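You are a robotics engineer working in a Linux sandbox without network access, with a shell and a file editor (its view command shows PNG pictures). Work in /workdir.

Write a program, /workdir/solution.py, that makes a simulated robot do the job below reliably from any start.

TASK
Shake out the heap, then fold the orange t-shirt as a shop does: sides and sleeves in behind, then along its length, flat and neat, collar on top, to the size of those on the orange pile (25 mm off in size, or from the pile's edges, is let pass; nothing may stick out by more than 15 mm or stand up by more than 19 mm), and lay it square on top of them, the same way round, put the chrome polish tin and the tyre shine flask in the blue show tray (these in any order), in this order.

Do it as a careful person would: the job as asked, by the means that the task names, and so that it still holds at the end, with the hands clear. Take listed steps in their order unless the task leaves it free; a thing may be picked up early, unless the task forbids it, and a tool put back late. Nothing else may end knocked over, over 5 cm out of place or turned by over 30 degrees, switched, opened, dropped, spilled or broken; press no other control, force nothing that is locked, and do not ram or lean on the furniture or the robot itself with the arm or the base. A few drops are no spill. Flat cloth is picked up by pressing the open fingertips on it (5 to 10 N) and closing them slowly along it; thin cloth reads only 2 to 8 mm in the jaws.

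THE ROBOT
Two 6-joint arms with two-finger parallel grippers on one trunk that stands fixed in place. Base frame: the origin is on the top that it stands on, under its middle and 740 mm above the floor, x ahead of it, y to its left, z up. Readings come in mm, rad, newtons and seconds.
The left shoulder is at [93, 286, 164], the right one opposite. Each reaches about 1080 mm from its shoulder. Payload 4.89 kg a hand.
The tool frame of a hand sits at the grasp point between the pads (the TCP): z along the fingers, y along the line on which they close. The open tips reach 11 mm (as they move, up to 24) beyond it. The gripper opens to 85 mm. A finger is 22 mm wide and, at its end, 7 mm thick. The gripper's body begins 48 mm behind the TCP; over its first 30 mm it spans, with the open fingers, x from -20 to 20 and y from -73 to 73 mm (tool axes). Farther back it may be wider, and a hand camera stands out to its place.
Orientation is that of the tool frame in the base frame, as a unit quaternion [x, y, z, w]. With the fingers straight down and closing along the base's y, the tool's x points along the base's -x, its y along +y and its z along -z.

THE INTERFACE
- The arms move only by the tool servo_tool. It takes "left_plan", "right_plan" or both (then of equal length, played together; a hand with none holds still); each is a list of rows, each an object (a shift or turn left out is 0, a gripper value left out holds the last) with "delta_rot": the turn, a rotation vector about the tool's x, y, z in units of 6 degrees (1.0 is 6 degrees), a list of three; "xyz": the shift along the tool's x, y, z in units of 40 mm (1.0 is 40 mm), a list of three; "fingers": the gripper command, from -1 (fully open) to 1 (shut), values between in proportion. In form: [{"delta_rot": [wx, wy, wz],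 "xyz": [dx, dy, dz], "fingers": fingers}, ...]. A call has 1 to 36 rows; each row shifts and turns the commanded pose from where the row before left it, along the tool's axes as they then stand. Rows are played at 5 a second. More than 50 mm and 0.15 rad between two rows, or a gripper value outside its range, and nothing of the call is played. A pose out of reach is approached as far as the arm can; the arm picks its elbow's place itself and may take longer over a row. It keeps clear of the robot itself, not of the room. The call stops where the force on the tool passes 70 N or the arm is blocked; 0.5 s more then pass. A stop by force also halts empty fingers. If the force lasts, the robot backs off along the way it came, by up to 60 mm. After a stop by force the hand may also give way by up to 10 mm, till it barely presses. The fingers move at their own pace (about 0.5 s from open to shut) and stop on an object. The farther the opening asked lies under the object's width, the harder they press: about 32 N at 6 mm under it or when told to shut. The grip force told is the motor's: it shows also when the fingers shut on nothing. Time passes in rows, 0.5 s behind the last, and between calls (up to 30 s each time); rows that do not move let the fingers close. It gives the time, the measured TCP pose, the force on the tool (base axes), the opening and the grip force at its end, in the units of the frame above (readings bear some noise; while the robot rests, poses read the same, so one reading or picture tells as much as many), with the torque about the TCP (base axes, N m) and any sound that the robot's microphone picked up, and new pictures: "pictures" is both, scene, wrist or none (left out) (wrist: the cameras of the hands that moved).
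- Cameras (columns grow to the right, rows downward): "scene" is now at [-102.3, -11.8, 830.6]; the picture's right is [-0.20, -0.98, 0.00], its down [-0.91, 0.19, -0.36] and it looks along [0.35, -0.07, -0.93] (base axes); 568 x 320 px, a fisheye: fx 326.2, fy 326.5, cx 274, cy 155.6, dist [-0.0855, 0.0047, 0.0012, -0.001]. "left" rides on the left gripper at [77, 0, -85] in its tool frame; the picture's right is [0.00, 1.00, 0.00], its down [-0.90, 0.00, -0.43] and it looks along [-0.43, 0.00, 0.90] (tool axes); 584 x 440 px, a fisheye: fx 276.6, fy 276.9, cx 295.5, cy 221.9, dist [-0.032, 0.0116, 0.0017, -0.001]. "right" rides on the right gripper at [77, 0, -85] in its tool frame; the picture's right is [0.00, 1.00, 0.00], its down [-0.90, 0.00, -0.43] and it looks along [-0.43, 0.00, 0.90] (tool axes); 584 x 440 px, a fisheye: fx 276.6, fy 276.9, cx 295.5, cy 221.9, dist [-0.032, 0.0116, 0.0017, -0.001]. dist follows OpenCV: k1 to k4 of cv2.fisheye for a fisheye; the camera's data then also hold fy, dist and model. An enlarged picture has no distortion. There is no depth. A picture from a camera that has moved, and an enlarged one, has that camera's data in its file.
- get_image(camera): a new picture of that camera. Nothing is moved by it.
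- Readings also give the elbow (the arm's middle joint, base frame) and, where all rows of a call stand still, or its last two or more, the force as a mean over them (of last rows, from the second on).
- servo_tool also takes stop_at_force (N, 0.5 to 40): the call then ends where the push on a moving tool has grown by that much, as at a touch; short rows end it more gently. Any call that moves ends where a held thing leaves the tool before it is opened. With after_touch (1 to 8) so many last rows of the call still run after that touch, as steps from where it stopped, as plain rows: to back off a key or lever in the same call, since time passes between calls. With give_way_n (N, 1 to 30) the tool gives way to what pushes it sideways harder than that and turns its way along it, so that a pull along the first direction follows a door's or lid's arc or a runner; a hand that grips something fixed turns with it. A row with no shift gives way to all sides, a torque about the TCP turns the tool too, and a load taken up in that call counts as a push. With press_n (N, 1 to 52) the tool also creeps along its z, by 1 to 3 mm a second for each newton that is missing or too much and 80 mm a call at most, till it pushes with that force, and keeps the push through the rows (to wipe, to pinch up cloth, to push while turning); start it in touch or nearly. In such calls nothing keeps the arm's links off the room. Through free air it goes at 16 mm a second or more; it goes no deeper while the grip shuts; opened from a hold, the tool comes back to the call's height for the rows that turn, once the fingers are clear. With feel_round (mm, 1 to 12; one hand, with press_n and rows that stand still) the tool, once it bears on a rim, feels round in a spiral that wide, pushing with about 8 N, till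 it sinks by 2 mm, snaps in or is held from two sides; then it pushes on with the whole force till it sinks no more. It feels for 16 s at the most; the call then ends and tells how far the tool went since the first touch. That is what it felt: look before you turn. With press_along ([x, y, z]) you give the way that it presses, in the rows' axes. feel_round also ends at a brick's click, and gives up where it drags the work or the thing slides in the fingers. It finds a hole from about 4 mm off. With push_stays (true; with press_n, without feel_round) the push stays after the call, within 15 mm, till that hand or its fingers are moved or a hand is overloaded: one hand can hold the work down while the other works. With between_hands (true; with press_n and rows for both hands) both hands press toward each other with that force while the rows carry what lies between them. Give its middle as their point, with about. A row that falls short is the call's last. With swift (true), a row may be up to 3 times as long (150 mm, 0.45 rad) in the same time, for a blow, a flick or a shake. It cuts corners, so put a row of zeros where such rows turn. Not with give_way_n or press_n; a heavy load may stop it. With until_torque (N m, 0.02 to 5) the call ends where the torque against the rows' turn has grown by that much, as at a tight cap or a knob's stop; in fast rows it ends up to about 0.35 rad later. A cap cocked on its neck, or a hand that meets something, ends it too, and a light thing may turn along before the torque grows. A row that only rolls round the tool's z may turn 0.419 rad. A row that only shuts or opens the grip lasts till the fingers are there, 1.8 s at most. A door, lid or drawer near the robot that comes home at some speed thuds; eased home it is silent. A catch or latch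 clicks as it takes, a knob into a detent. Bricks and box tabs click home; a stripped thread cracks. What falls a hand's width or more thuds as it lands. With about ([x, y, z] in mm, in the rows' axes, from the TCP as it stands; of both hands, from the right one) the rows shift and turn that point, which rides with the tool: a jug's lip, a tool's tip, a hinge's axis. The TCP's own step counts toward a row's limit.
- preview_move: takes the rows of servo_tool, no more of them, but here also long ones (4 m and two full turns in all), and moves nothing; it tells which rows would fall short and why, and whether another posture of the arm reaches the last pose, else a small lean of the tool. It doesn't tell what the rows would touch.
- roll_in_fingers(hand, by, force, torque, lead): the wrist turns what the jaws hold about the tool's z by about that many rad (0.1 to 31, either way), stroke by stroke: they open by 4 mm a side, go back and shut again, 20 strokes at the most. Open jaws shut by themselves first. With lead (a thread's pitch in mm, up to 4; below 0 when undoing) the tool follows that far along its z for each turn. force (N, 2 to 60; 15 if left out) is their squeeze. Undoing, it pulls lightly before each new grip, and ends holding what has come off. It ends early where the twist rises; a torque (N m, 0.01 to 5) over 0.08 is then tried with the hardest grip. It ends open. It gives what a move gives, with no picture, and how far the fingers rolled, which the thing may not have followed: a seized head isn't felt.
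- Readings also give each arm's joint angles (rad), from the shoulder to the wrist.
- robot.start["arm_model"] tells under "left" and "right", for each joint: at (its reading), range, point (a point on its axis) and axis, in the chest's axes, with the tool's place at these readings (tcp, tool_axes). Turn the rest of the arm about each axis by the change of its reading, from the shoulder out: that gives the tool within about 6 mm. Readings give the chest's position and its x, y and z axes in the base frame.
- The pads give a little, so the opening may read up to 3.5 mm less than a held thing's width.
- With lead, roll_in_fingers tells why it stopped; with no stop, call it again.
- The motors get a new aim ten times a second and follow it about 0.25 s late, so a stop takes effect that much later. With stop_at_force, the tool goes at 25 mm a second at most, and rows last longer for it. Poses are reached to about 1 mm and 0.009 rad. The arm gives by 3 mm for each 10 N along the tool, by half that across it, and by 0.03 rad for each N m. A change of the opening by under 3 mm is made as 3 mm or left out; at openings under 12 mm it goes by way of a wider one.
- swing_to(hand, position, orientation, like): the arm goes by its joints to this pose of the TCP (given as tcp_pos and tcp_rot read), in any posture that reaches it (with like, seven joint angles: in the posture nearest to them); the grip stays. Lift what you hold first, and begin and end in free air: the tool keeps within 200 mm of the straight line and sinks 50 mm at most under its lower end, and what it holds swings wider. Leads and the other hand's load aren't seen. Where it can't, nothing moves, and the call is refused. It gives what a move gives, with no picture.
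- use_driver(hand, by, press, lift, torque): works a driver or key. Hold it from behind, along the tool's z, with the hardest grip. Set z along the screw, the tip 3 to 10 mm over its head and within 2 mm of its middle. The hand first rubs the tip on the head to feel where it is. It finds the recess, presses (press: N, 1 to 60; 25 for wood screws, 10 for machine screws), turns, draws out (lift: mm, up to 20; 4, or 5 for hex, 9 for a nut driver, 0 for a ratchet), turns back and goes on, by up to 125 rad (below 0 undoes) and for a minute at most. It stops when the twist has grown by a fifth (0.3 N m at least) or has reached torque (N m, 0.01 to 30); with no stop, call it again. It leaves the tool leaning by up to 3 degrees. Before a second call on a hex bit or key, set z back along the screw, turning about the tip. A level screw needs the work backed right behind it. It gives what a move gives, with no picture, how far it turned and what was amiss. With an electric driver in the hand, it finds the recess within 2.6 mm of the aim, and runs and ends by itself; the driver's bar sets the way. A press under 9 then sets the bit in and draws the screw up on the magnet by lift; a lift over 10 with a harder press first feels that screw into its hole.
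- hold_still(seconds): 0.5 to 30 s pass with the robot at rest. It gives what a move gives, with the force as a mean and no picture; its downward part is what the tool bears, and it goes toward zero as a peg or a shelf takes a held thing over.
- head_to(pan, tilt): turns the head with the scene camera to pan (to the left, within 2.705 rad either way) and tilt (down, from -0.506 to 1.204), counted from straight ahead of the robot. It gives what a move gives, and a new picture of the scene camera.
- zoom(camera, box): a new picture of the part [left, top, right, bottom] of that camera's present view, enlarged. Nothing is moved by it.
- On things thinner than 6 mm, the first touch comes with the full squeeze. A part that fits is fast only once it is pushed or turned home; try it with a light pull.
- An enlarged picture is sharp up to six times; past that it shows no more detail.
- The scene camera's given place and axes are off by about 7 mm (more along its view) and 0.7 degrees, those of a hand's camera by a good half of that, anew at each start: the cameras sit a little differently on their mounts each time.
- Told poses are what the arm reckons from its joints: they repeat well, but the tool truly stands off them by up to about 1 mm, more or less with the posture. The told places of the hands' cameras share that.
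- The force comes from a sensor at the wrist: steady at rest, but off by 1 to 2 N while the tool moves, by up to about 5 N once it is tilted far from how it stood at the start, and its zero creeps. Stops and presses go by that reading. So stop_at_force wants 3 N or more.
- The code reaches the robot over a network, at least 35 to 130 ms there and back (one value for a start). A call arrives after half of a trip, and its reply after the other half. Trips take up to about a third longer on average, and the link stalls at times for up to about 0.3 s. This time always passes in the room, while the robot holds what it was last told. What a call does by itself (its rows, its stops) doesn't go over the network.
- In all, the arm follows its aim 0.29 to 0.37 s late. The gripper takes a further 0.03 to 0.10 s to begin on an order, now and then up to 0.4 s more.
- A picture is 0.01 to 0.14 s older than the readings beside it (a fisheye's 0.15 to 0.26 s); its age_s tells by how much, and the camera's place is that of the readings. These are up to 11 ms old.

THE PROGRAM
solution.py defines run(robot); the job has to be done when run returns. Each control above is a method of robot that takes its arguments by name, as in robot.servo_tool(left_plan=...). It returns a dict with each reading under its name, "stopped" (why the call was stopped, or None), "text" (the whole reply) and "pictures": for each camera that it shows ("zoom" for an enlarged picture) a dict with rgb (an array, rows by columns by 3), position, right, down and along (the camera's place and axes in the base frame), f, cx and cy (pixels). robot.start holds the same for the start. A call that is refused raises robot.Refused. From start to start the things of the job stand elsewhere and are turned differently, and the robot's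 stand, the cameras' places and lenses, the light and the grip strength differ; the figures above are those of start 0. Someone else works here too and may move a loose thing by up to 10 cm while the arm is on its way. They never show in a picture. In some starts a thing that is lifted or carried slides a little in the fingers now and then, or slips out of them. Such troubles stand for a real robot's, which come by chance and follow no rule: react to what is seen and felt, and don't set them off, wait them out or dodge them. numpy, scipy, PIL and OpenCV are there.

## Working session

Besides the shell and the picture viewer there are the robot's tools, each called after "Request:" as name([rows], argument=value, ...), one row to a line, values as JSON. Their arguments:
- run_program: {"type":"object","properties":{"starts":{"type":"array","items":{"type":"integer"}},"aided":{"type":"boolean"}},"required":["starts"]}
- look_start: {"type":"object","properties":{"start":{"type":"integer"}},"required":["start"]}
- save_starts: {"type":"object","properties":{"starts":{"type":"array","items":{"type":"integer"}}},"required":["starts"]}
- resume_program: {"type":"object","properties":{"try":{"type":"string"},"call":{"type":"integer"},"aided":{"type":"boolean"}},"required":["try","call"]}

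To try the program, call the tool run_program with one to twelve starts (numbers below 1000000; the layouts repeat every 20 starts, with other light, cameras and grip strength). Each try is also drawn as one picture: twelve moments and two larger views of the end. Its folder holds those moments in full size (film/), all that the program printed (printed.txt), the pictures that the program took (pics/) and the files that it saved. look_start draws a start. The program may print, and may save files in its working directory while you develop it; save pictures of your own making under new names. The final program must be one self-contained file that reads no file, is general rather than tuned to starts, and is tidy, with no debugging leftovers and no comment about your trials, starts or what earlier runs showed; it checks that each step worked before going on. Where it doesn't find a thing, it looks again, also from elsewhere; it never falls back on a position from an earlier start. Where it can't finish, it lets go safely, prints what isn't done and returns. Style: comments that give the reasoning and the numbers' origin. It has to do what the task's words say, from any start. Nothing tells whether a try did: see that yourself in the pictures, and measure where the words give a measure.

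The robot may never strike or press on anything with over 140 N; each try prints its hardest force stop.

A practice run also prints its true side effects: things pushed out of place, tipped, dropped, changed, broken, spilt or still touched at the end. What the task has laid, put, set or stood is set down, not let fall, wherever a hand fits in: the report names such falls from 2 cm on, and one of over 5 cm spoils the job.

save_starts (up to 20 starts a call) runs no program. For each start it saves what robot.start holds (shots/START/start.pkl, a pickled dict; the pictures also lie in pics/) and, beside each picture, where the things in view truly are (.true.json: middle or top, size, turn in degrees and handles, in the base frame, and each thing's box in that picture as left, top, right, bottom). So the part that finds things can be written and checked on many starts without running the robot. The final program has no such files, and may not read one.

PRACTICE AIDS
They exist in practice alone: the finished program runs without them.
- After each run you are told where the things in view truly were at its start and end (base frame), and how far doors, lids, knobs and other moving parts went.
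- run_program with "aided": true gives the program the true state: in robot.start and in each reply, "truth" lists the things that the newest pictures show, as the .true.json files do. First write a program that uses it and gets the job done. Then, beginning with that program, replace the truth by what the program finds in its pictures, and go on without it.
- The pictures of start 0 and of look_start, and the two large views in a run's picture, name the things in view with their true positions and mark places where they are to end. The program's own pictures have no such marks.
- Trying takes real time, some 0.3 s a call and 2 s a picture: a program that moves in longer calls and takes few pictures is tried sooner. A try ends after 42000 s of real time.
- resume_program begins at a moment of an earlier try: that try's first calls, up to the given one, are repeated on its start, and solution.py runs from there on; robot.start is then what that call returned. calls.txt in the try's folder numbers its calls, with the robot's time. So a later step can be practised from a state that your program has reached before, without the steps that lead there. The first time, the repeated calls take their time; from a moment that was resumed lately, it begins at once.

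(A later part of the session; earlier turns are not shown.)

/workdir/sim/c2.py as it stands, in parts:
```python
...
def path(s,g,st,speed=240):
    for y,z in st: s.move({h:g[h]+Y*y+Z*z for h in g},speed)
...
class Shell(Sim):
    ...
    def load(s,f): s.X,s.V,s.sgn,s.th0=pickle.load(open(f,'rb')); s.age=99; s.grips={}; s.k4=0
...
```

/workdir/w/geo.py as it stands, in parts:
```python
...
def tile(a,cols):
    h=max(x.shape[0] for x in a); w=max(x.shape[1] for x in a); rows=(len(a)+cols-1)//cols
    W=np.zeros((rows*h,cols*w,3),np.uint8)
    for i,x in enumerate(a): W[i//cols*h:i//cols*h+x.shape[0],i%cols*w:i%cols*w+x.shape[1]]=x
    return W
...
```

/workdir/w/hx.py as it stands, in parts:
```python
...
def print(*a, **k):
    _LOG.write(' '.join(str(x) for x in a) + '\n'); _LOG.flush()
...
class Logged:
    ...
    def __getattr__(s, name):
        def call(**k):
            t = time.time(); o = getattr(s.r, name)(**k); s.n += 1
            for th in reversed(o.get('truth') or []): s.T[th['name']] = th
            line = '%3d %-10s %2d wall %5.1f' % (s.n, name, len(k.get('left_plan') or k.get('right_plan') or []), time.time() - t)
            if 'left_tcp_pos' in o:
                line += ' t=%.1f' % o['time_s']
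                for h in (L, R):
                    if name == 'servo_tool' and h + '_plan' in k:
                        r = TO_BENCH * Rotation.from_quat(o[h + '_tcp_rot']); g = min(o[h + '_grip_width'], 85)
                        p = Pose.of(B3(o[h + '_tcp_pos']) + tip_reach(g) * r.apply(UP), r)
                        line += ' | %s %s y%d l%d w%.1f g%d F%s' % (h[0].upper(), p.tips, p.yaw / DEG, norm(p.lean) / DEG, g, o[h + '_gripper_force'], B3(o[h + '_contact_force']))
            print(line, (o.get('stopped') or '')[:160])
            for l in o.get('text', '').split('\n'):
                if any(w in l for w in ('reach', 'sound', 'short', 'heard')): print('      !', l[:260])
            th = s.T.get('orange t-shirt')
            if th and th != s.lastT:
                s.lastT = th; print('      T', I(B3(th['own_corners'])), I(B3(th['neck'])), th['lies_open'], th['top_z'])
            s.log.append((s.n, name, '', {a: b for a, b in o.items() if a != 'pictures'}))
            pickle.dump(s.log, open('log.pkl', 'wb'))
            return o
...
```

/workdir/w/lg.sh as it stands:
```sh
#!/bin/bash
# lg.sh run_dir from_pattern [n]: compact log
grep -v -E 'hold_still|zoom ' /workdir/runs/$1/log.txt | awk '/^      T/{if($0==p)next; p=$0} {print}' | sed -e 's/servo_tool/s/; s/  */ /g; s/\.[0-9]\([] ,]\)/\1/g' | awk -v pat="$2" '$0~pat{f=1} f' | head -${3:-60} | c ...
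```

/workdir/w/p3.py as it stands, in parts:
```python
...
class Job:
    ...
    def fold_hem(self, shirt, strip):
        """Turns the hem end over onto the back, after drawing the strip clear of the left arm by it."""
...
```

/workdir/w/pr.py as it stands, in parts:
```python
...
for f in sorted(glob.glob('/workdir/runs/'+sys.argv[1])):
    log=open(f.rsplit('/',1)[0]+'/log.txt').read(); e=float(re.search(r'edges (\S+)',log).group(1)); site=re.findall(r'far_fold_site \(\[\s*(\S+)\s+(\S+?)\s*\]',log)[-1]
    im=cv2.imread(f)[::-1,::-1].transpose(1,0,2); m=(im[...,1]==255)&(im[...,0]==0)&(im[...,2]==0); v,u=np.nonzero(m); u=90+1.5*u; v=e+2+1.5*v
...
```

View /workdir/w/t1.png

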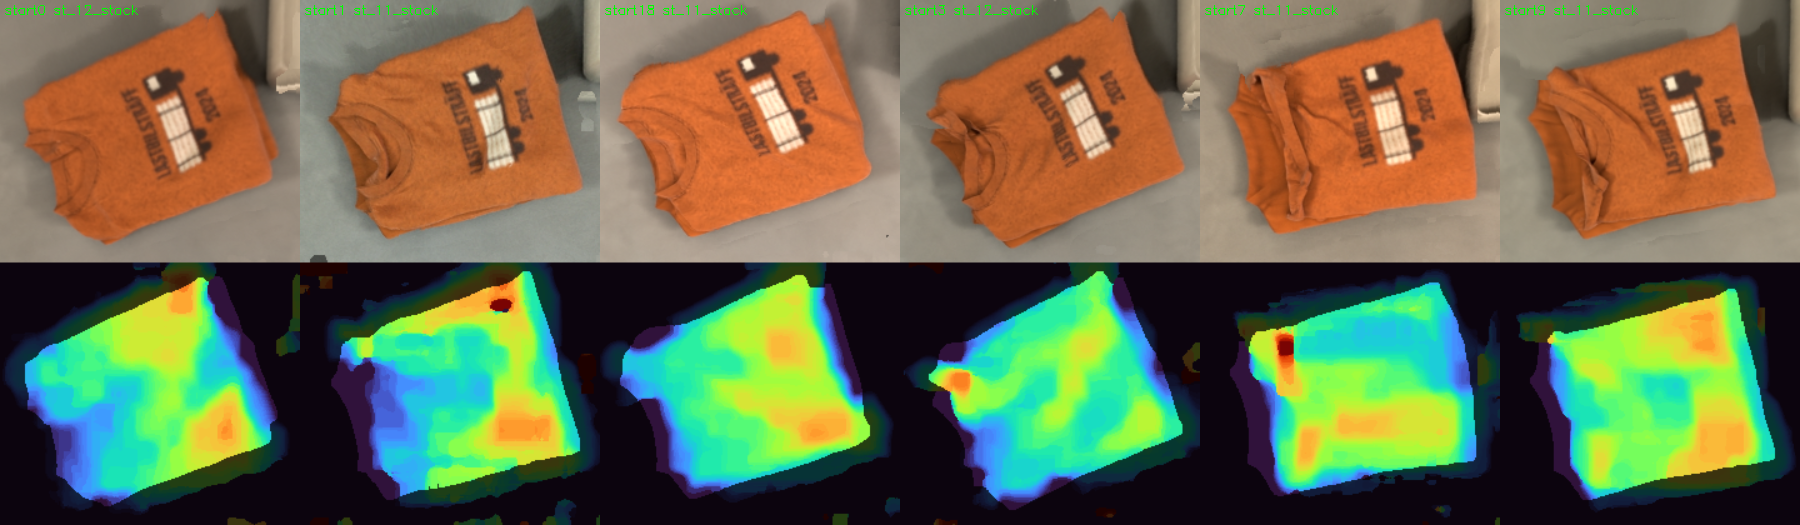

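View /workdir/w/t.png

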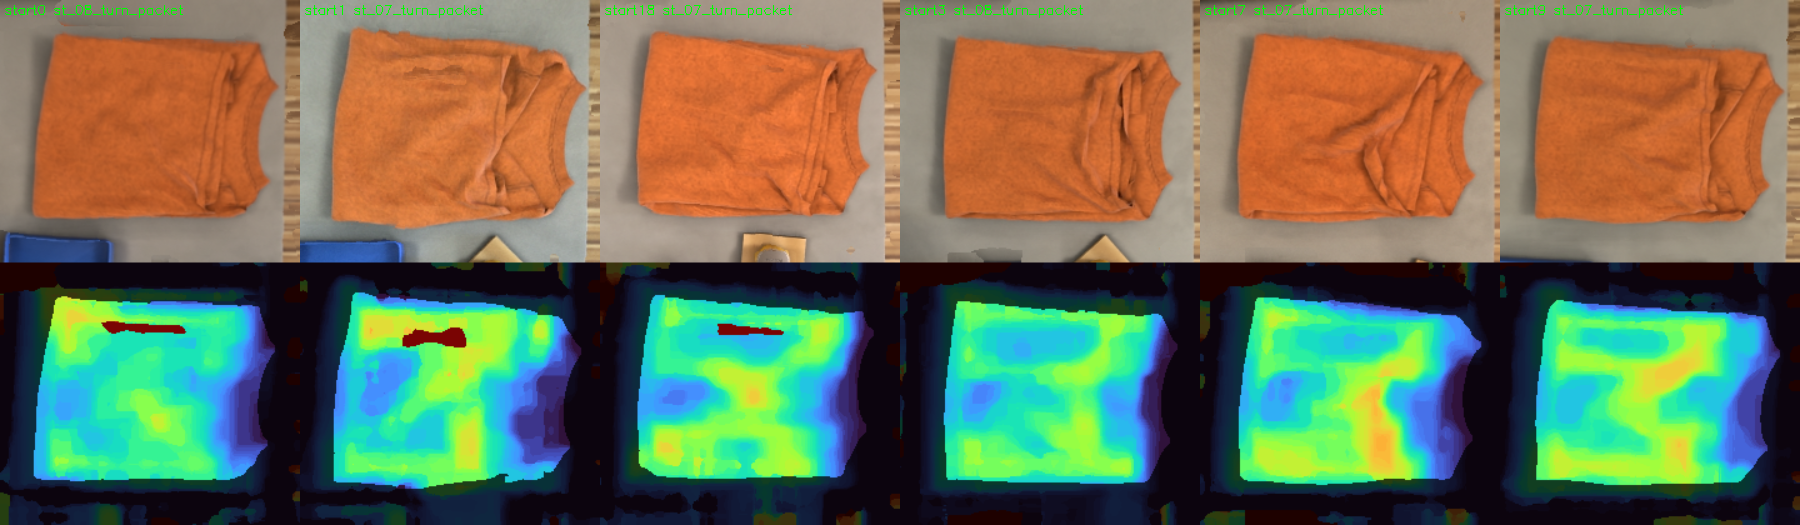

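```bash
cd /workdir; ls -d runs/0* | tr '\n' ' '; echo; for r in 009 010 011 012 013; do f=$(ls -d runs/${r}_* | head -1); echo "--- $f"; grep -n -A22 'def fold_hem' $f/solution.py | grep -E 'scoop|pinch|take|stages|\(-|\(HEM|\([0-9]' | cut -c1-200; done; ls runs/01[0-3]_*/ | grep -E 'st_|fold_hem' | sort | uniq -c | sort -rn | head -20
```

```text
runs/003_start1 runs/004_start0 runs/004_start1 runs/004_start10 runs/004_start13 runs/004_start16 runs/004_start17 runs/004_start18 runs/004_start2 runs/004_start3 runs/004_start5 runs/004_start6 runs/004_start9 runs/005_start1 runs/005_start18 runs/005_start2 runs/005_start5 runs/005_start6 runs/005_start9 runs/006_start0 runs/006_start1 runs/006_start2 runs/006_start3 runs/006_start6 runs/007_start1 runs/007_start13 runs/007_start2 runs/007_start5 runs/007_start6 runs/007_start9 runs/008_start0 runs/008_start11 runs/008_start17 runs/008_start18 runs/008_start3 runs/008_start7 runs/009_start0 runs/009_start1 runs/009_start11 runs/009_start17 runs/009_start3 runs/009_start6 runs/010_start0 runs/010_start1 runs/010_start16 runs/010_start17 runs/010_start6 runs/010_start7 runs/011_start0 runs/011_start16 runs/011_start17 runs/011_start18 runs/011_start3 runs/011_start6 runs/012_start0 runs/012_start1 runs/012_start17 runs/012_start18 runs/012_start6 runs/012_start7 runs/013_start1 runs/013_start10 runs/013_start16 runs/013_start3 runs/013_start7 runs/013_start9 runs/014_start0 runs/014_start1 runs/014_start18 runs/014_start3 runs/014_start7 runs/014_start9 
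--- runs/009_start0
--- runs/010_start0
--- runs/011_start0
812-            at = strip.point(0, strip.length / 2 - 260)
814-        grips = {hand: scoop(hand, edges[hand], axis, angle_of(across) - np.pi * (hand == L), STRIP_THICKNESS, inset=32)
816-        self.take(grips, 5)
817-        stages = [  # how far towards the collar, how high, and how far the fingers point that way
818-            (-50, 60, 27), (-230, 130, 20), (-120, 180, 10), (70, 180, -10), (HEM_TRAVEL - 55, 120, -25), (HEM_TRAVEL, 35, -30)]
819-        ways = {hand: [held.but(at=held.at + y * axis, z=z, lean=lean * DEG * axis) for y, z, lean in stages]
821-        self.lay(ways, {hand: [way[-1].but(at=way[-1].at + y * axis, z=z, gap=35) for y, z in ((0, 37), (5, 40), (25, 55))]
828-        sites = [home - vec(0, dv) for dv in range(-30, 60, 5)]
--- runs/012_start0
814-            at = strip.point(0, strip.length / 2 - 260)
816-        grips = {hand: scoop(hand, edges[hand], axis, angle_of(across) - np.pi * (hand == L), STRIP_THICKNESS, inset=32)
818-        self.take(grips, 5)
820-        back = np.clip((-55 - edges[R][1] - HEM_TRAVEL) / WRIST_BACK / DEG, 0, 30)
821-        stages = [  # how far towards the collar, how high; the lean that way, and the lean that keeps the wrists apart
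822-            (-50, 60, 27, 0), (-230, 130, 20, 0), (-120, 180, 10, 0), (70, 180, -back / 3, 4),
823-            (HEM_TRAVEL - 55, 120, -back, 6), (HEM_TRAVEL, 35, -back, 7)]
825-                       for y, z, lean, apart in stages] for hand, (*_, held) in grips.items()}
826-        self.lay(ways, {hand: [way[-1].but(at=way[-1].at + y * axis, z=z, gap=35) for y, z in ((0, 37), (5, 40), (15, 50))]
--- runs/013_start1
820-            start = Pose(strip.point(0, strip.length / 2 - 190), 0, angle_of(-axis))
823-        grips = {hand: scoop(hand, edges[hand], axis, angle_of(across) - np.pi * (hand == L), STRIP_THICKNESS, 32) for hand in (L, R)}
824-        self.take(grips, 5)
828-        back = np.clip((-50 - edges[R][1] - HEM_TRAVEL - slant) / WRIST_BACK / DEG, 0, 30)
829-        stages = [  # how far towards the collar, how high; the lean that way, the lean that keeps the wrists apart; how far over
830-            (-50, 60, 15, 0, 0), (-235, 165, -15, 0, 0), (-110, 205, -5, 0, 0.2), (90, 195, -back / 2, 4, 0.7),
831-            (HEM_TRAVEL - 55, 125, -back, 6, 1), (HEM_TRAVEL, 35, -back, 7, 1)]
834-                       for y, z, lean, apart, over in stages] for hand, (*_, held) in grips.items()}
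835-        self.lay(ways, {hand: [way[-1].but(at=way[-1].at + y * axis, z=z, gap=35) for y, z in ((0, 37), (5, 40), (15, 50))]
     12 v_04_fold_hem.png
     10 s_07_after_fold_hem.png
      8 s_06_fold_hem2.png
      6 st_05_fold_side.pkl
      5 st_13_stack.pkl
      5 st_09_turn_packet.pkl
      5 st_07_fold_hem.pkl
      4 v_05_fold_hem.png
      4 s_06_after_fold_hem.png
      2 v_06_fold_hem.png
      2 s_09_after_fold_hem.png
      2 s_08_fold_hem2.png
      2 s_08_after_fold_hem.png
      2 s_07_fold_hem2.png
      1 st_14_stack.pkl
      1 st_10_turn_packet.pkl
      1 st_08_fold_hem.pkl
```

```bash
cd /workdir; cat w/show.py; python3 - <<'E'
import glob,os,cv2,sys,re
sys.path.insert(0,'w')
from geo import tile
ims=[]
for d in sorted(glob.glob('runs/01[1-3]_*')):
    fs=sorted(glob.glob(d+'/v_*fold_hem.png'))
    if not fs: continue
    im=cv2.imread(fs[-1]); 
    t=open(d+'/log.txt').read().split('== fold_hem')[-1]
    m=[l for l in t.split('\n') if 'servo_tool' in l][2]
    w=re.findall(r' w([\d.]+)',m)
    h,ww=im.shape[:2]; s=360/h; im=cv2.resize(im,None,fx=s,fy=s); im=cv2.copyMakeBorder(im,0,0,0,max(0,360-im.shape[1]),0)[:, :360]
    cv2.putText(im,d[5:]+' '+'/'.join(w),(3,14),0,0.5,(0,255,0),1); ims.append(im)
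cv2.imwrite('w/t.png',tile(ims,6))
E
```

```text
import sys,glob,os
sys.path.insert(0,'/workdir/w')
from geo import *
# show.py run_dir pattern... -> w/t.png
d=sys.argv[1]; a=[]
sc=float(os.environ.get('SC',1)); cols=int(os.environ.get('COLS',3))
for pat in sys.argv[2:]:
    for f in sorted(glob.glob(f'/workdir/runs/{d}/{pat}')):
        im=cv2.imread(f); im=cv2.resize(im,None,fx=sc,fy=sc,interpolation=cv2.INTER_AREA)
        cv2.putText(im,f.split('/')[3][:12]+' '+os.path.basename(f)[:-4],(4,14),0,0.45,(0,255,0),1); a.append(im)
cv2.imwrite('/workdir/w/t.png',tile(a,cols))
```

View /workdir/w/t.png

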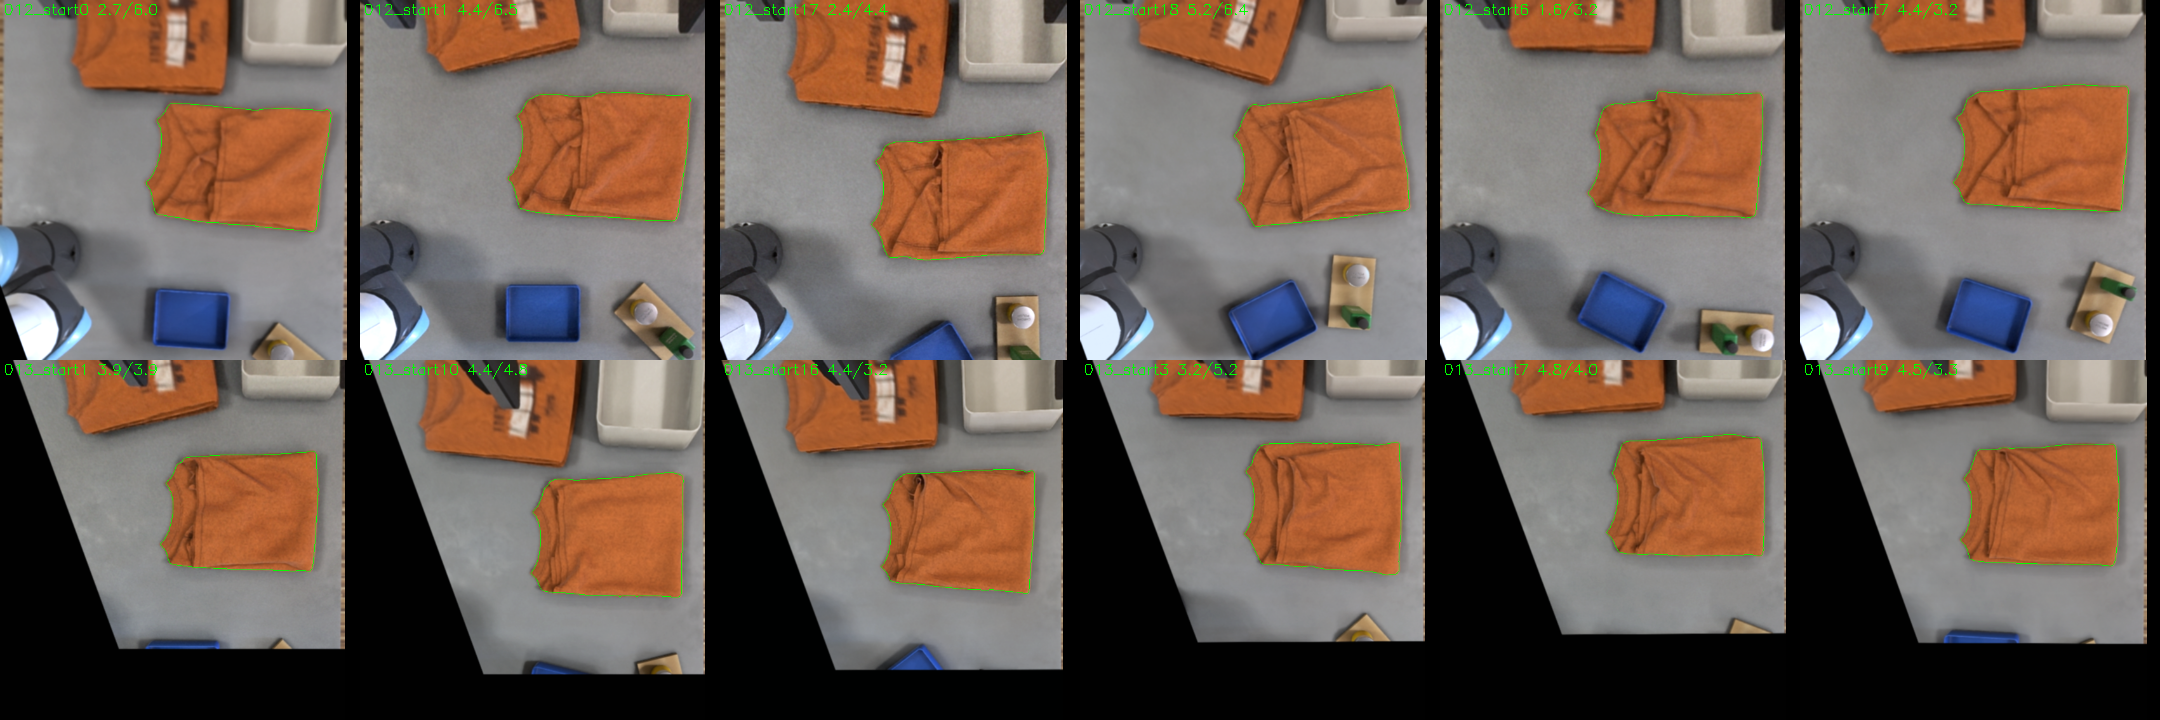

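```bash
cd /workdir; SC=0.62 COLS=6 python3 w/show.py '014_*' 'v_02*' 'v_03*'; python3 -c "
import cv2; print(cv2.imread('/workdir/w/t.png').shape)"
```

```text
(704, 2040, 3)
```

View /workdir/w/t.png

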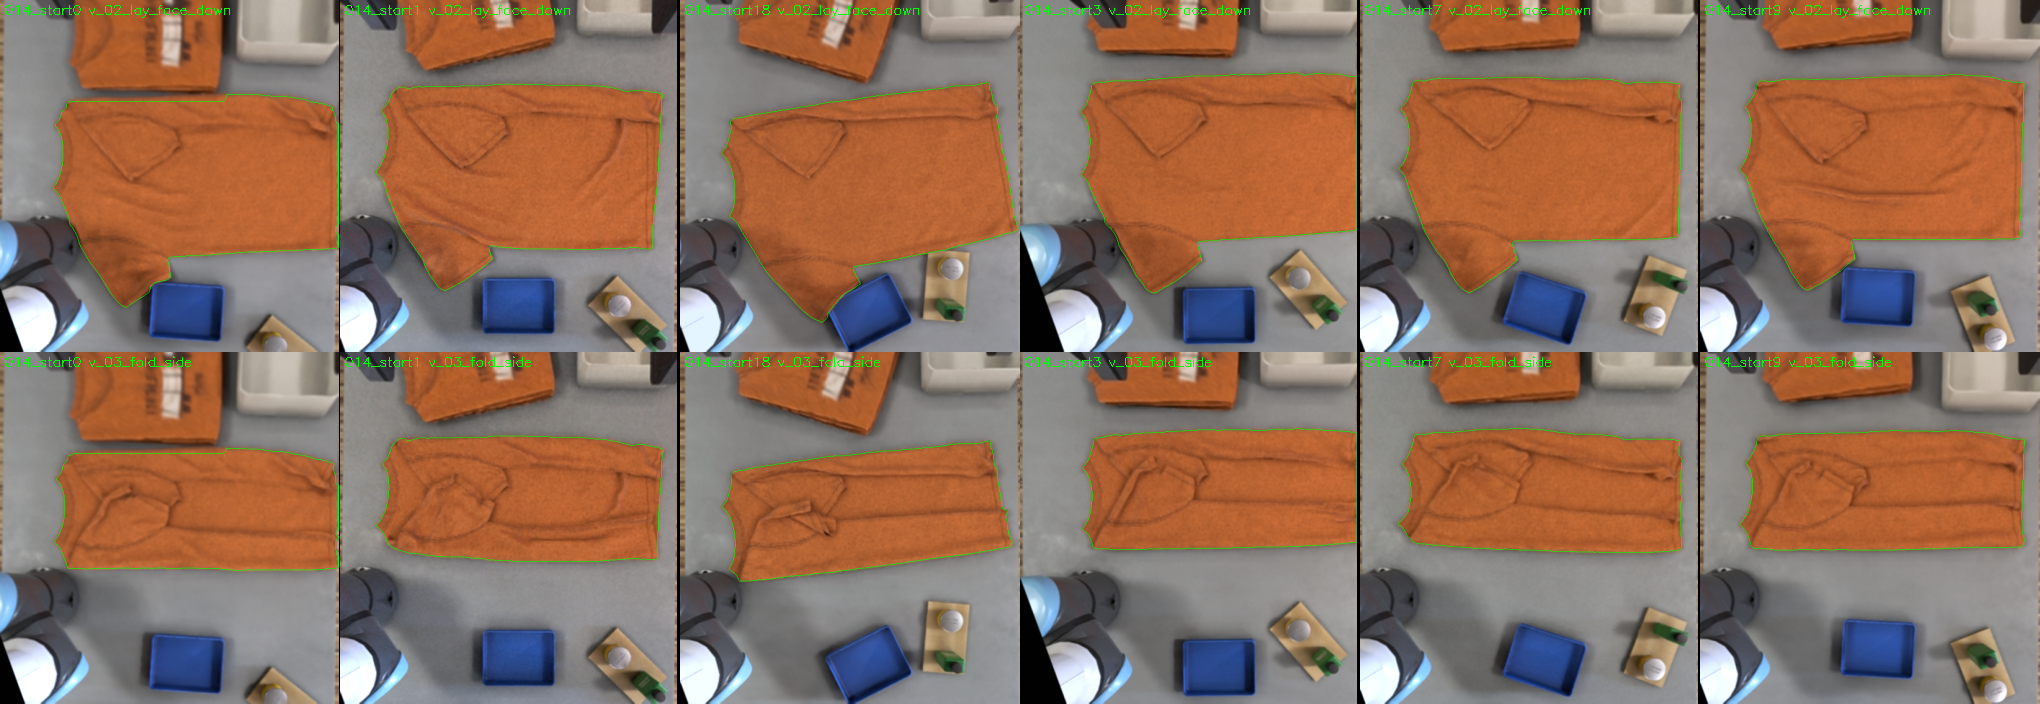

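```bash
cd /workdir; cat w/pr.py | head -40; python3 - <<'E'
import pickle
for s in (0,18):
    log=pickle.load(open(f'runs/014_start{s}/log.pkl','rb'))
    T={}
    for n,name,_,o in log:
        for th in reversed(o.get('truth') or []): T[th['name']]=th
    for k,v in T.items():
        if 'orange' in k: print(s,v)
E
for s in 0 18 3; do bash w/lg.sh 014_start$s '== stack' 70 | grep -v find_pile | awk '/== return_pile/{exit} {print}'; done
```

```text
import sys,glob,cv2,numpy as np,re
# far/near edge profiles from the saved overview maps
for f in sorted(glob.glob('/workdir/runs/'+sys.argv[1])):
    log=open(f.rsplit('/',1)[0]+'/log.txt').read(); e=float(re.search(r'edges (\S+)',log).group(1)); site=re.findall(r'far_fold_site \(\[\s*(\S+)\s+(\S+?)\s*\]',log)[-1]
    im=cv2.imread(f)[::-1,::-1].transpose(1,0,2); m=(im[...,1]==255)&(im[...,0]==0)&(im[...,2]==0); v,u=np.nonzero(m); u=90+1.5*u; v=e+2+1.5*v
    vs=np.linspace(v.min()+15,v.min()+590,9); su=float(site[0])
    print(f.split('/')[3],'far',[int(u[np.abs(v-x)<2].max()-su) for x in vs],'near',[int(u[np.abs(v-x)<2].min()-su) for x in vs])
0 {'name': 'folded orange t-shirt', 'centre': [593.0, 604.0, 29.0], 'size': [286.0, 372.0, 20.0], 'yaw': 48.0, 'tilt': 0, 'foot_top_z': [20.0, 39.0]}
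0 {'name': 'orange t-shirt', 'centre': [600.0, 591.0, 54.0], 'corners': [[564.0, 806.0, 51.0], [401.0, 628.0, 56.0], [594.0, 390.0, 47.0], [797.0, 590.0, 74.0]], 'top_z': 84.0, 'own_corners': [[515.0, 639.0, 48.0], [534.0, 734.0, 50.0], [539.0, 594.0, 48.0], [616.0, 641.0, 52.0]], 'lies_open': 0.27, 'neck': [488.0, 731.0, 41.0]}
18 {'name': 'folded orange t-shirt', 'centre': [652.0, 645.0, 29.0], 'size': [286.0, 372.0, 20.0], 'yaw': 32.0, 'tilt': 0, 'foot_top_z': [20.0, 39.0]}
18 {'name': 'orange t-shirt', 'centre': [663.0, 628.0, 55.0], 'corners': [[477.0, 678.0, 53.0], [622.0, 435.0, 64.0], [857.0, 601.0, 68.0], [650.0, 848.0, 49.0]], 'top_z': 84.0, 'own_corners': [[547.0, 713.0, 49.0], [609.0, 780.0, 52.0], [666.0, 625.0, 44.0], [677.0, 645.0, 60.0]], 'lies_open': 0.27, 'neck': [583.0, 786.0, 41.0]}
== stack (Blob(Box([ 419 -241] -4.8deg 300x367) area 99189 fill 0.90), Box([ 424 -245] -182.1deg 284x367)) min 26.1
 93 s 6 wall 1 t=172 | L [868 16 438] y0 l0 w85 g0 F[ 0 -0 -0] | R [ 60 -480 389] y44 l0 w85 g0 F[-0 -0 0] 
== slide_pile (Box([724 -8] 24.2deg 286x372)) min 26.1
 96 s 5 wall 1 t=175 | L [1028 69 80] y0 l0 w85 g0 F[ 0 -0. 0] 
 97 s 24 wall 5 t=180 | L [865. 113. 88] y23 l0 w85 g0 F[ 0 -0 0] 
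 98 s 4 wall 1 t=182 | L [743 -8 440] y0 l0 w85 g0 F[-0 -0 -0] | R [ 59 -479 390] y45 l0 w85 g0 F[-0 0 0] 
101 s 10 wall 2 t=186 | L [ 521 -366 61] y177 l4 w85 g0 F[ 0 -0 0] | R [ 316 -358 59] y-1 l5 w85 g0 F[-0 0. 0] 
102 s 2 wall 9 t=187 | L [ 523 -367 5] y178 l4 w85 g0 F[0 0 4] | R [ 318 -360 6] y-2 l4 w85 g1 F[-1 0 3] 
 T [[392, -317, 10], [484, -371, 8], [373, -278, 16], [474, -264, 5]] [420, -410, 2] 0 45.0
103 s 7 wall 85 t=191 | L [ 524 -329 7] y177 l27 w9 g31 F[ 0 2. 12] | R [ 320 -321 8] y-2 l27 w10 g28 F[ 0 2 11] 
 T [[395, -317, 8], [489, -354, 39], [372, -280, 16], [474, -264, 5]] [426, -351, 2] 0.25 47.0
104 get_image 0 wall 3 
105 get_image 0 wall 2 
106 s 21 wall 107 t=196 | L [ 896 -113 337. ] y-153 l7 w8 g30 F[-2 -1 -0] | R [ 708 -203 337] y27 l35 w8 g24 F[ 4. 1 -2. ] 
 T [[768, -164, 342], [865, -129, 381], [753, -179, 300], [838, -139, 273]] [810, -171, 332] 0.05 383.0
 T [[768, -164, 342], [865, -129, 381], [753, -179, 299], [838, -139, 273]] [810, -171, 332] 0.05 383.0
108 s 12 wall 62 t=199 | L [781 103 58] y-153 l10 w8 g30 F[ 0 -1 1] | R [599 12 61. ] y26 l10 w9 g25 F[ 0 -1 3] 
 T [[663, 48, 53], [747, 93, 102], [670, 1, 47], [759, 16, 52]] [706, 39, 59] 0.22 105.0
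110 get_image 0 wall 3 
111 get_image 0 wall 2 
112 s 3 wall 23 t=201 | L [767 133 57] y-153 l7 w75 g0 F[ 0 -0 -0] | R [583. 41 56] y26 l6 w75 g0 F[0 0 0] 
 T [[663, 51, 48], [718, 133, 57], [670, 1, 47], [759, 16, 52]] [704, 47, 58] 0.24 85.0
114 get_image 0 wall 2 
115 get_image 0 wall 2 
116 s 5 wall 24 t=203 | L [725 220 121] y-153 l25 w75 g0 F[ 1 -0 0] | R [540 128 121. ] y26 l25 w75 g0 F[-0 -0 0] 
 T [[663, 51, 48], [715, 134, 49], [670, 1, 48], [758, 18, 52]] [672, 147, 41] 0.27 85.0
118 s 10 wall 6 t=206 | L [742. -12 439] y0 l0 w85 g0 F[ 0 0 -0] | R [ 61 -482 386] y45 l0 w85 g0 F[-0 -0 0] 
121 s 3 wall 1 t=208 | L [742 -76 439] y0 l0 w85 g0 F[ 0 0 -0] | R [ 60. -480 389] y45 l0 w85 g0 F[ 0 -0. -0] 
124 s 3 wall 1 t=211 | L [742 53 439] y0 l0 w85 g0 F[ 0 -0 -0] | R [ 60 -480. 390] y45 l0 w85 g0 F[-0 -0 0] 
== stack (Blob(Box([ 502 -291] -4.4deg 289x362) area 94884 fill 0.90), Box([ 505 -293. ] -182.2deg 276x362)) min 23.2
 85 s 6 wall 1 t=161 | L [935. -4 441] y0 l0 w84 g0 F[ 0 0 -0] | R [ 59 -479 389] y45 l0 w85 g0 F[-0 0 0] 
== slide_pile (Box([783 -9] 20.0deg 286x372)) min 23.3
 88 s 5 wall 1 t=164 | L [1111 18 81] y-15 l0 w85 g0 F[0 0 0] 
 89 s 26 wall 5 t=169 | L [925 122 88] y19 l0 w84 g0 F[ 0 0 -0] 
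 90 s 4 wall 1 t=171 | L [802 -10 440] y0 l0 w84 g0 F[ 0 -0 -0] | R [ 60 -479 390] y45 l0 w85 g0 F[0 0 0] 
 93 s 10 wall 1 t=175 | L [ 612 -429 59] y177 l6 w84 g0 F[0 1 0] | R [ 387 -420 59] y-2 l6 w85 g0 F[-0. -0 0] 
 94 s 2 wall 7 t=176 | L [ 614 -428 6] y178 l6 w85 g1 F[-0 1 4] | R [ 387 -418 6] y-2 l6 w85 g0 F[-2 -0 6] 
 T [[441, -407, 6], [544, -424, 7], [505, -287, 32], [531, -298, 5]] [521, -459, 2] 0.29 44.0
 95 s 7 wall 44 t=179 | L [ 615 -390 6] y177 l27 w8 g40 F[ 0 5 10] | R [ 390 -381 6] y-2 l27 w7 g30 F[-0 1 11] 
 T [[445, -395, 13], [546, -414, 36], [506, -286, 32], [531, -296, 5]] [525, -414, 6] 0.25 44.0
 96 get_image 0 wall 2 
 97 get_image 0 wall 2 
 98 s 20 wall 99 t=184 | L [ 935 -138 350] y-161 l6 w8 g39 F[-1 -1. -1] | R [ 721 -211 349] y18 l38 w5 g40 F[1 2. 1] 
 T [[762, -189, 374], [866, -159, 387], [812, -151, 236], [851, -165, 253]] [852, -185, 352] 0.06 393.0
100 s 13 wall 67 t=188 | L [849 116 57] y-161 l7 w8 g39 F[-0 -1 3] | R [636. 43. 58] y18 l16 w5 g40 F[ 1 -1 5] 
 T [[682, 71, 77], [779, 101, 96], [779, -27, 44], [795, -12, 61]] [774, 66, 67] 0.23 100.0
102 get_image 0 wall 2 
103 get_image 0 wall 2 
104 s 3 wall 23 t=189 | L [840 148. 61] y-161 l9 w75 g0 F[-0 -0 -0] | R [625 78 62. ] y18 l17 w75 g0 F[0 0 0] 
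 T [[684, 87, 48], [761, 139, 48], [779, -27, 44], [795, -13, 62]] [740, 147, 42] 0.26 83.0
106 get_image 0 wall 2 
107 get_image 0 wall 2 
108 s 6 wall 28 t=191 | L [809 239 124] y-161 l30 w75 g0 F[1. 2 0] | R [594. 168 127] y21 l37 w75 g0 F[-0 0 -0] 
 T [[684, 87, 49], [758, 137, 52], [779, -27, 44], [794, -9, 61]] [736, 146, 41] 0.27 85.0
110 s 10 wall 2 t=195 | L [789 -5 438] y0 l0 w85 g0 F[0 0 0] | R [ 58 -480 388] y44 l0 w85 g0 F[ 0. 0. -0] 
113 s 3 wall 1 t=198 | L [789 -70 439] y0 l0 w85 g0 F[0 1. 0] | R [ 59 -479 389] y45 l0 w85 g0 F[ 0 -0. -0] 
116 s 3 wall 2 t=202 | L [788 59. 439] y0 l0 w85 g0 F[0 0 0] | R [ 60 -479 390] y45 l0 w85 g0 F[ 0 0 -0] 
== stack (Blob(Box([ 495. -181] -4.7deg 291x359) area 95346 fill 0.91), Box([ 498 -184] -182.6deg 278x360)) min 26.0
 94 s 6 wall 1 t=176 | L [957 71 441] y0 l0 w84 g0 F[ 0 -0 -0] | R [ 60 -479 389] y44 l0 w84 g0 F[0 0 0] 
== slide_pile (Box([794 42] 23.4deg 286x372)) min 26.1
 97 s 5 wall 1 t=179 | L [1120 115 81] y0 l0 w84 g0 F[0 0 0] 
 98 s 24 wall 5 t=185 | L [940. 154 89] y23 l0 w84 g0 F[ 0 0 -0] 
 99 s 4 wall 1 t=186 | L [812 43 439] y0 l0 w84 g0 F[-0 -0 0] | R [ 60 -480. 389] y45 l0 w84 g0 F[ 0 0 -0] 
102 s 10 wall 2 t=190 | L [ 594 -318 60] y177 l6 w84 g0 F[ 0 -0 0] | R [ 388 -309 58] y-2 l6 w84 g0 F[ 0 0 -0] 
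103 s 2 wall 9 t=191 | L [ 596 -319 5] y177 l6 w85 g2 F[0 0 5] | R [ 389 -309 6. ] y-2 l6 w85 g2 F[-1 1 4] 
 T [[445, -309, 6], [541, -313, 7], [439, -213, 13], [539, -202, 5]] [502, -351, 2] 0.29 39.0
104 s 7 wall 83 t=195 | L [ 596 -279 6] y176 l27 w9 g41 F[-0 2 12. ] | R [ 392 -269 7] y-2 l27 w8 g41 F[-0 2 15] 
 T [[450, -283, 24], [542, -303, 29], [438, -211, 15], [537, -199, 5]] [506, -300, 5] 0.24 45.0
105 get_image 0 wall 4 
106 get_image 0 wall 3 
107 s 22 wall 108 t=200 | L [969 -73 346] y-153 l7 w9 g38 F[-2 -0 0. ] | R [ 787 -169. 341] y27 l56 w7 g39 F[ 1 0 -1] 
 T [[818, -135, 376], [919, -102, 386], [820, -140, 278], [914, -109, 253]] [887, -132, 351] 0.06 393.0
 T [[818, -135, 375], [919, -102, 386], [820, -140, 278], [914, -109, 253]] [887, -132, 351] 0.06 392.0
109 s 12 wall 62 t=203 | L [851 162 57] y-153 l6 w9 g38 F[-0 -1 3] | R [668 72 59] y26 l24 w8 g39 F[ 0 -2 2] 
 T [[710, 100, 88], [800, 139, 101], [744, 33, 54], [835, 52, 57]] [777, 105, 68] 0.24 104.0
 T [[710, 100, 88], [800, 140, 101], [744, 33, 54], [834, 52, 57]] [777, 105, 68] 0.24 104.0
111 get_image 0 wall 2 
112 get_image 0 wall 2 
 T [[710, 100, 88], [800, 140, 101], [744, 33, 54], [834, 52, 57]] [777, 105, 68] 0.23 104.0
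113 s 3 wall 21 t=205 | L [835 192 61] y-153 l10 w74 g0 F[ 0 -0 1. ] | R [650 101. 64] y27 l26 w74 g0 F[ 0 -0 0] 
 T [[703, 130, 54], [774, 178, 63], [744, 33, 53], [835, 52, 58]] [783, 105, 66] 0.26 82.0
115 get_image 0 wall 2 
116 get_image 0 wall 2 
117 s 6 wall 25 t=207 | L [791 279 126. ] y-153 l32 w74 g0 F[1 0 0] | R [607 186 128] y33 l44 w74 g0 F[-0 0 0] 
 T [[704, 131, 49], [768, 180, 56], [744, 33, 54], [834, 53, 58]] [762, 175, 66] 0.27 89.0
 T [[704, 131, 49], [768, 180, 56], [744, 33, 54], [834, 53, 58]] [762, 175, 67] 0.27 89.0
119 s 10 wall 6 t=211 | L [815 39 439] y0 l0 w84 g0 F[0 0 0] | R [ 63 -483 387] y45 l0 w85 g0 F[ 0 0 -0] 
122 s 3 wall 1 t=214 | L [814 -27 440] y0 l0 w84 g0 F[-0 0 0] | R [ 58 -479 389] y44 l0 w85 g0 F[-0 0 -0] 
125 s 3 wall 1 t=216 | L [814 103 440] y0 l0 w84 g0 F[0 0 0] | R [ 60 -479 389] y45 l0 w85 g0 F[ 0 -0. -0] 
```

```bash
cd /workdir; for d in runs/013_*; do echo $d $(head -1 $d/log.txt); grep -E '^== (turn_packet|stack)' $d/log.txt | sed 's/Blob([^)]*)[^)]*)//' | cut -c1-110; done; cat w/dry.py | head -60
```

```text
runs/013_start1 layout 1 {'SIDE_SPAN': 608}
== turn_packet (Box([ 580.6 -247.3] -0.1deg 269x369)) min 33.9
== turn_packet (Box([ 516.  -257.1] -91.8deg 267x367)) min 38.1
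== stack (, Box([ 500.6 -276.3] -179.5deg 270x365)) min 42.6
runs/013_start10 layout 10 {'SIDE_SPAN': 614, 'PIN_INSET': 56, 'SLEEVE_LEAN': 45}
== turn_packet (Box([ 523.4 -261.5] 1.1deg 279x359)) min 41.2
== turn_packet (Box([ 486.2 -255.9] -89.3deg 275x355)) min 45.9
== stack (, Box([ 469.5 -273.4] -180.5deg 279x356)) min 50.0
runs/013_start16 layout 16 {'SIDE_SPAN': 620, 'SLEEVE_LEAN': 55, 'ROLL_OVER': 210}
== turn_packet (Box([ 538.8 -243.2] -1.0deg 276x358)) min 34.0
== turn_packet (Box([ 503.2 -253.3] -90.9deg 271x357)) min 38.0
== stack (, Box([ 487.5 -271.1] -180.0deg 277x353)) min 42.4
runs/013_start3 layout 3 {'PIN_INSET': 40}
== turn_packet (Box([ 595.3 -152.3] -2.6deg 296x369)) min 40.0
== turn_packet (Box([ 578.4 -155.7] -93.7deg 291x373)) min 43.6
== stack (, Box([ 558.5 -166.5] -180.1deg 295x368)) min 48.0
runs/013_start7 layout 7 {'SIDE_SPAN': 614, 'SLEEVE_LEAN': 55}
== turn_packet (Box([ 617.  -257.8] 1.5deg 276x374)) min 33.2
== turn_packet (Box([ 566.4 -254.7] -89.6deg 274x368)) min 37.4
== stack (, Box([ 549.5 -271.4] -180.3deg 279x370)) min 41.5
runs/013_start9 layout 9 {'HEM_FLAP_BACK': 50, 'HEM_AHEAD': 35, 'HEM_TRAVEL': 290}
== turn_packet (Box([ 596.4 -243.9] 0.8deg 277x374)) min 32.6
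== turn_packet (Box([ 538.7 -258.9] -90.2deg 274x368)) min 36.4
== stack (, Box([ 523.3 -276.3] -179.3deg 277x369)) min 40.6
# kinematic dry run of the rehearsal: a fake robot that follows the rows with IK
import sys,pickle,os,numpy as np
from scipy.spatial.transform import Rotation as Rot
os.makedirs('/tmp/dry',exist_ok=True); os.chdir('/tmp/dry')
K={}; exec(open('/workdir/w/lib0.py').read().replace("'log.txt'","'x.txt'"),K)
S={}; exec(''.join(open(f'/workdir/w/{n}.py').read() for n in ('p1','p2','p3','hx','r1')),S); globals().update({k:v for k,v in S.items() if k!='print' and not k.startswith('__')})
C={'__name__':'c'}; exec(open('/workdir/w/clear.py').read(),C)
class Fake:
    Refused=KeyError
    def __init__(s,n):
        s.start=pickle.load(open(f'/workdir/shots/{n}/start.pkl','rb')); s.st={k:v for k,v in s.start.items() if k not in('pictures','text')}
        s.arm={h:K['Arm'](s.start['arm_model'][h],np.array(s.start['chest position'])) for h in('left','right')}
        s.q={h:s.arm[h].at.copy() for h in s.arm}; s.t=0
    def servo_tool(s,left_plan=None,right_plan=None,swift=False,**k):
        Q={h:[s.q[h]] for h in s.q}
        for h,pl in(('left',left_plan),('right',right_plan)):
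            if not pl: continue
            p=np.array(s.st[h+'_tcp_pos']); R=Rot.from_quat(s.st[h+'_tcp_rot'])
            for i,r in enumerate(pl):
                d=np.array(r['xyz'])*40; w=np.array(r['delta_rot'])*np.radians(6); f=3 if swift else 1
                assert np.linalg.norm(d)<=50*f and np.linalg.norm(w)<=.15*f,(d,w)
                p=p+R.apply(d); R=R*Rot.from_rotvec(w); q=s.arm[h].ik(p,R,s.q[h])
                if 'fingers' in r: s.st[h+'_grip_width']=max(3,(1-r['fingers'])*42.5)
                if q is None: S['print']('   IKFAIL',h,i,B3(p).round(),s.q[h].round(2))
                else:
                    if np.abs(q-s.q[h]).max()>0.7: S['print']('   JUMP',h,i,(q-s.q[h]).round(2))
                    s.q[h]=q
                Q[h].append(s.q[h])
            s.st[h+'_joint angles']=list(s.q[h]); s.st[h+'_tcp_pos']=list(p); s.st[h+'_tcp_rot']=list(R.as_quat())
        c=min((C['clearance'](Q['left'][min(i,len(Q['left'])-1)],Q['right'][min(i,len(Q['right'])-1)]),i) for i in range(max(map(len,Q.values()))))
        if c[0][0]<75: S['print']('   CLOSE %.0f %s %s'%c[0],'row',c[1],'of',len(left_plan or right_plan))
        s.t+=0.2*len(left_plan or right_plan)+.6; s.st['time_s']=round(s.t,1)
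        return dict(s.st,text='',stopped=None)
LAY={1:(-495,275,921,4,14),0:(-445,258,850,21,0),3:(-395,337,941,70,-1),17:(-495,240,815,-23,-6),18:(-495,337,916,-4,-17),7:(-495,320,947,-23,4)}
class Heap:
    outline=np.array([[480.,-170],[600,-300],[650,-200]]); middle=np.array([600.,-230])
    def inward(s,p): return np.array([0.9,-0.43])
for n in map(int,sys.argv[1:]):
    S['print']('START',n); e,te,pu,pv,py=LAY[n]
    job=Job(Logged(Fake(n))); job.notes=[]; job.right_edge=e; job.left_edge=e+810; job.things_end=te; job.flask_end=te-100; job.home=job.pile=Box(vec(pu,pv),heading((90+py)*DEG),286,372); job.lane=(te+job.home.corners()[:,0].min())/2
    job.heap=Heap(); job.tray=Box(vec(187,-131),heading(117*DEG),130,170)
    def pic(h): raise Trouble('no picture')
    job.picture=pic
    sp=job.slide_pile
    def slide(goal): sp(goal); job.true=goal
    def fp(near,top=0,beside=None): job.withdraw(Pose(near+vec(17,0),440,0)); return job.true
    job.true=job.pile; job.slide_pile=slide; job.find_pile=fp
    rehearse(job,False)
```

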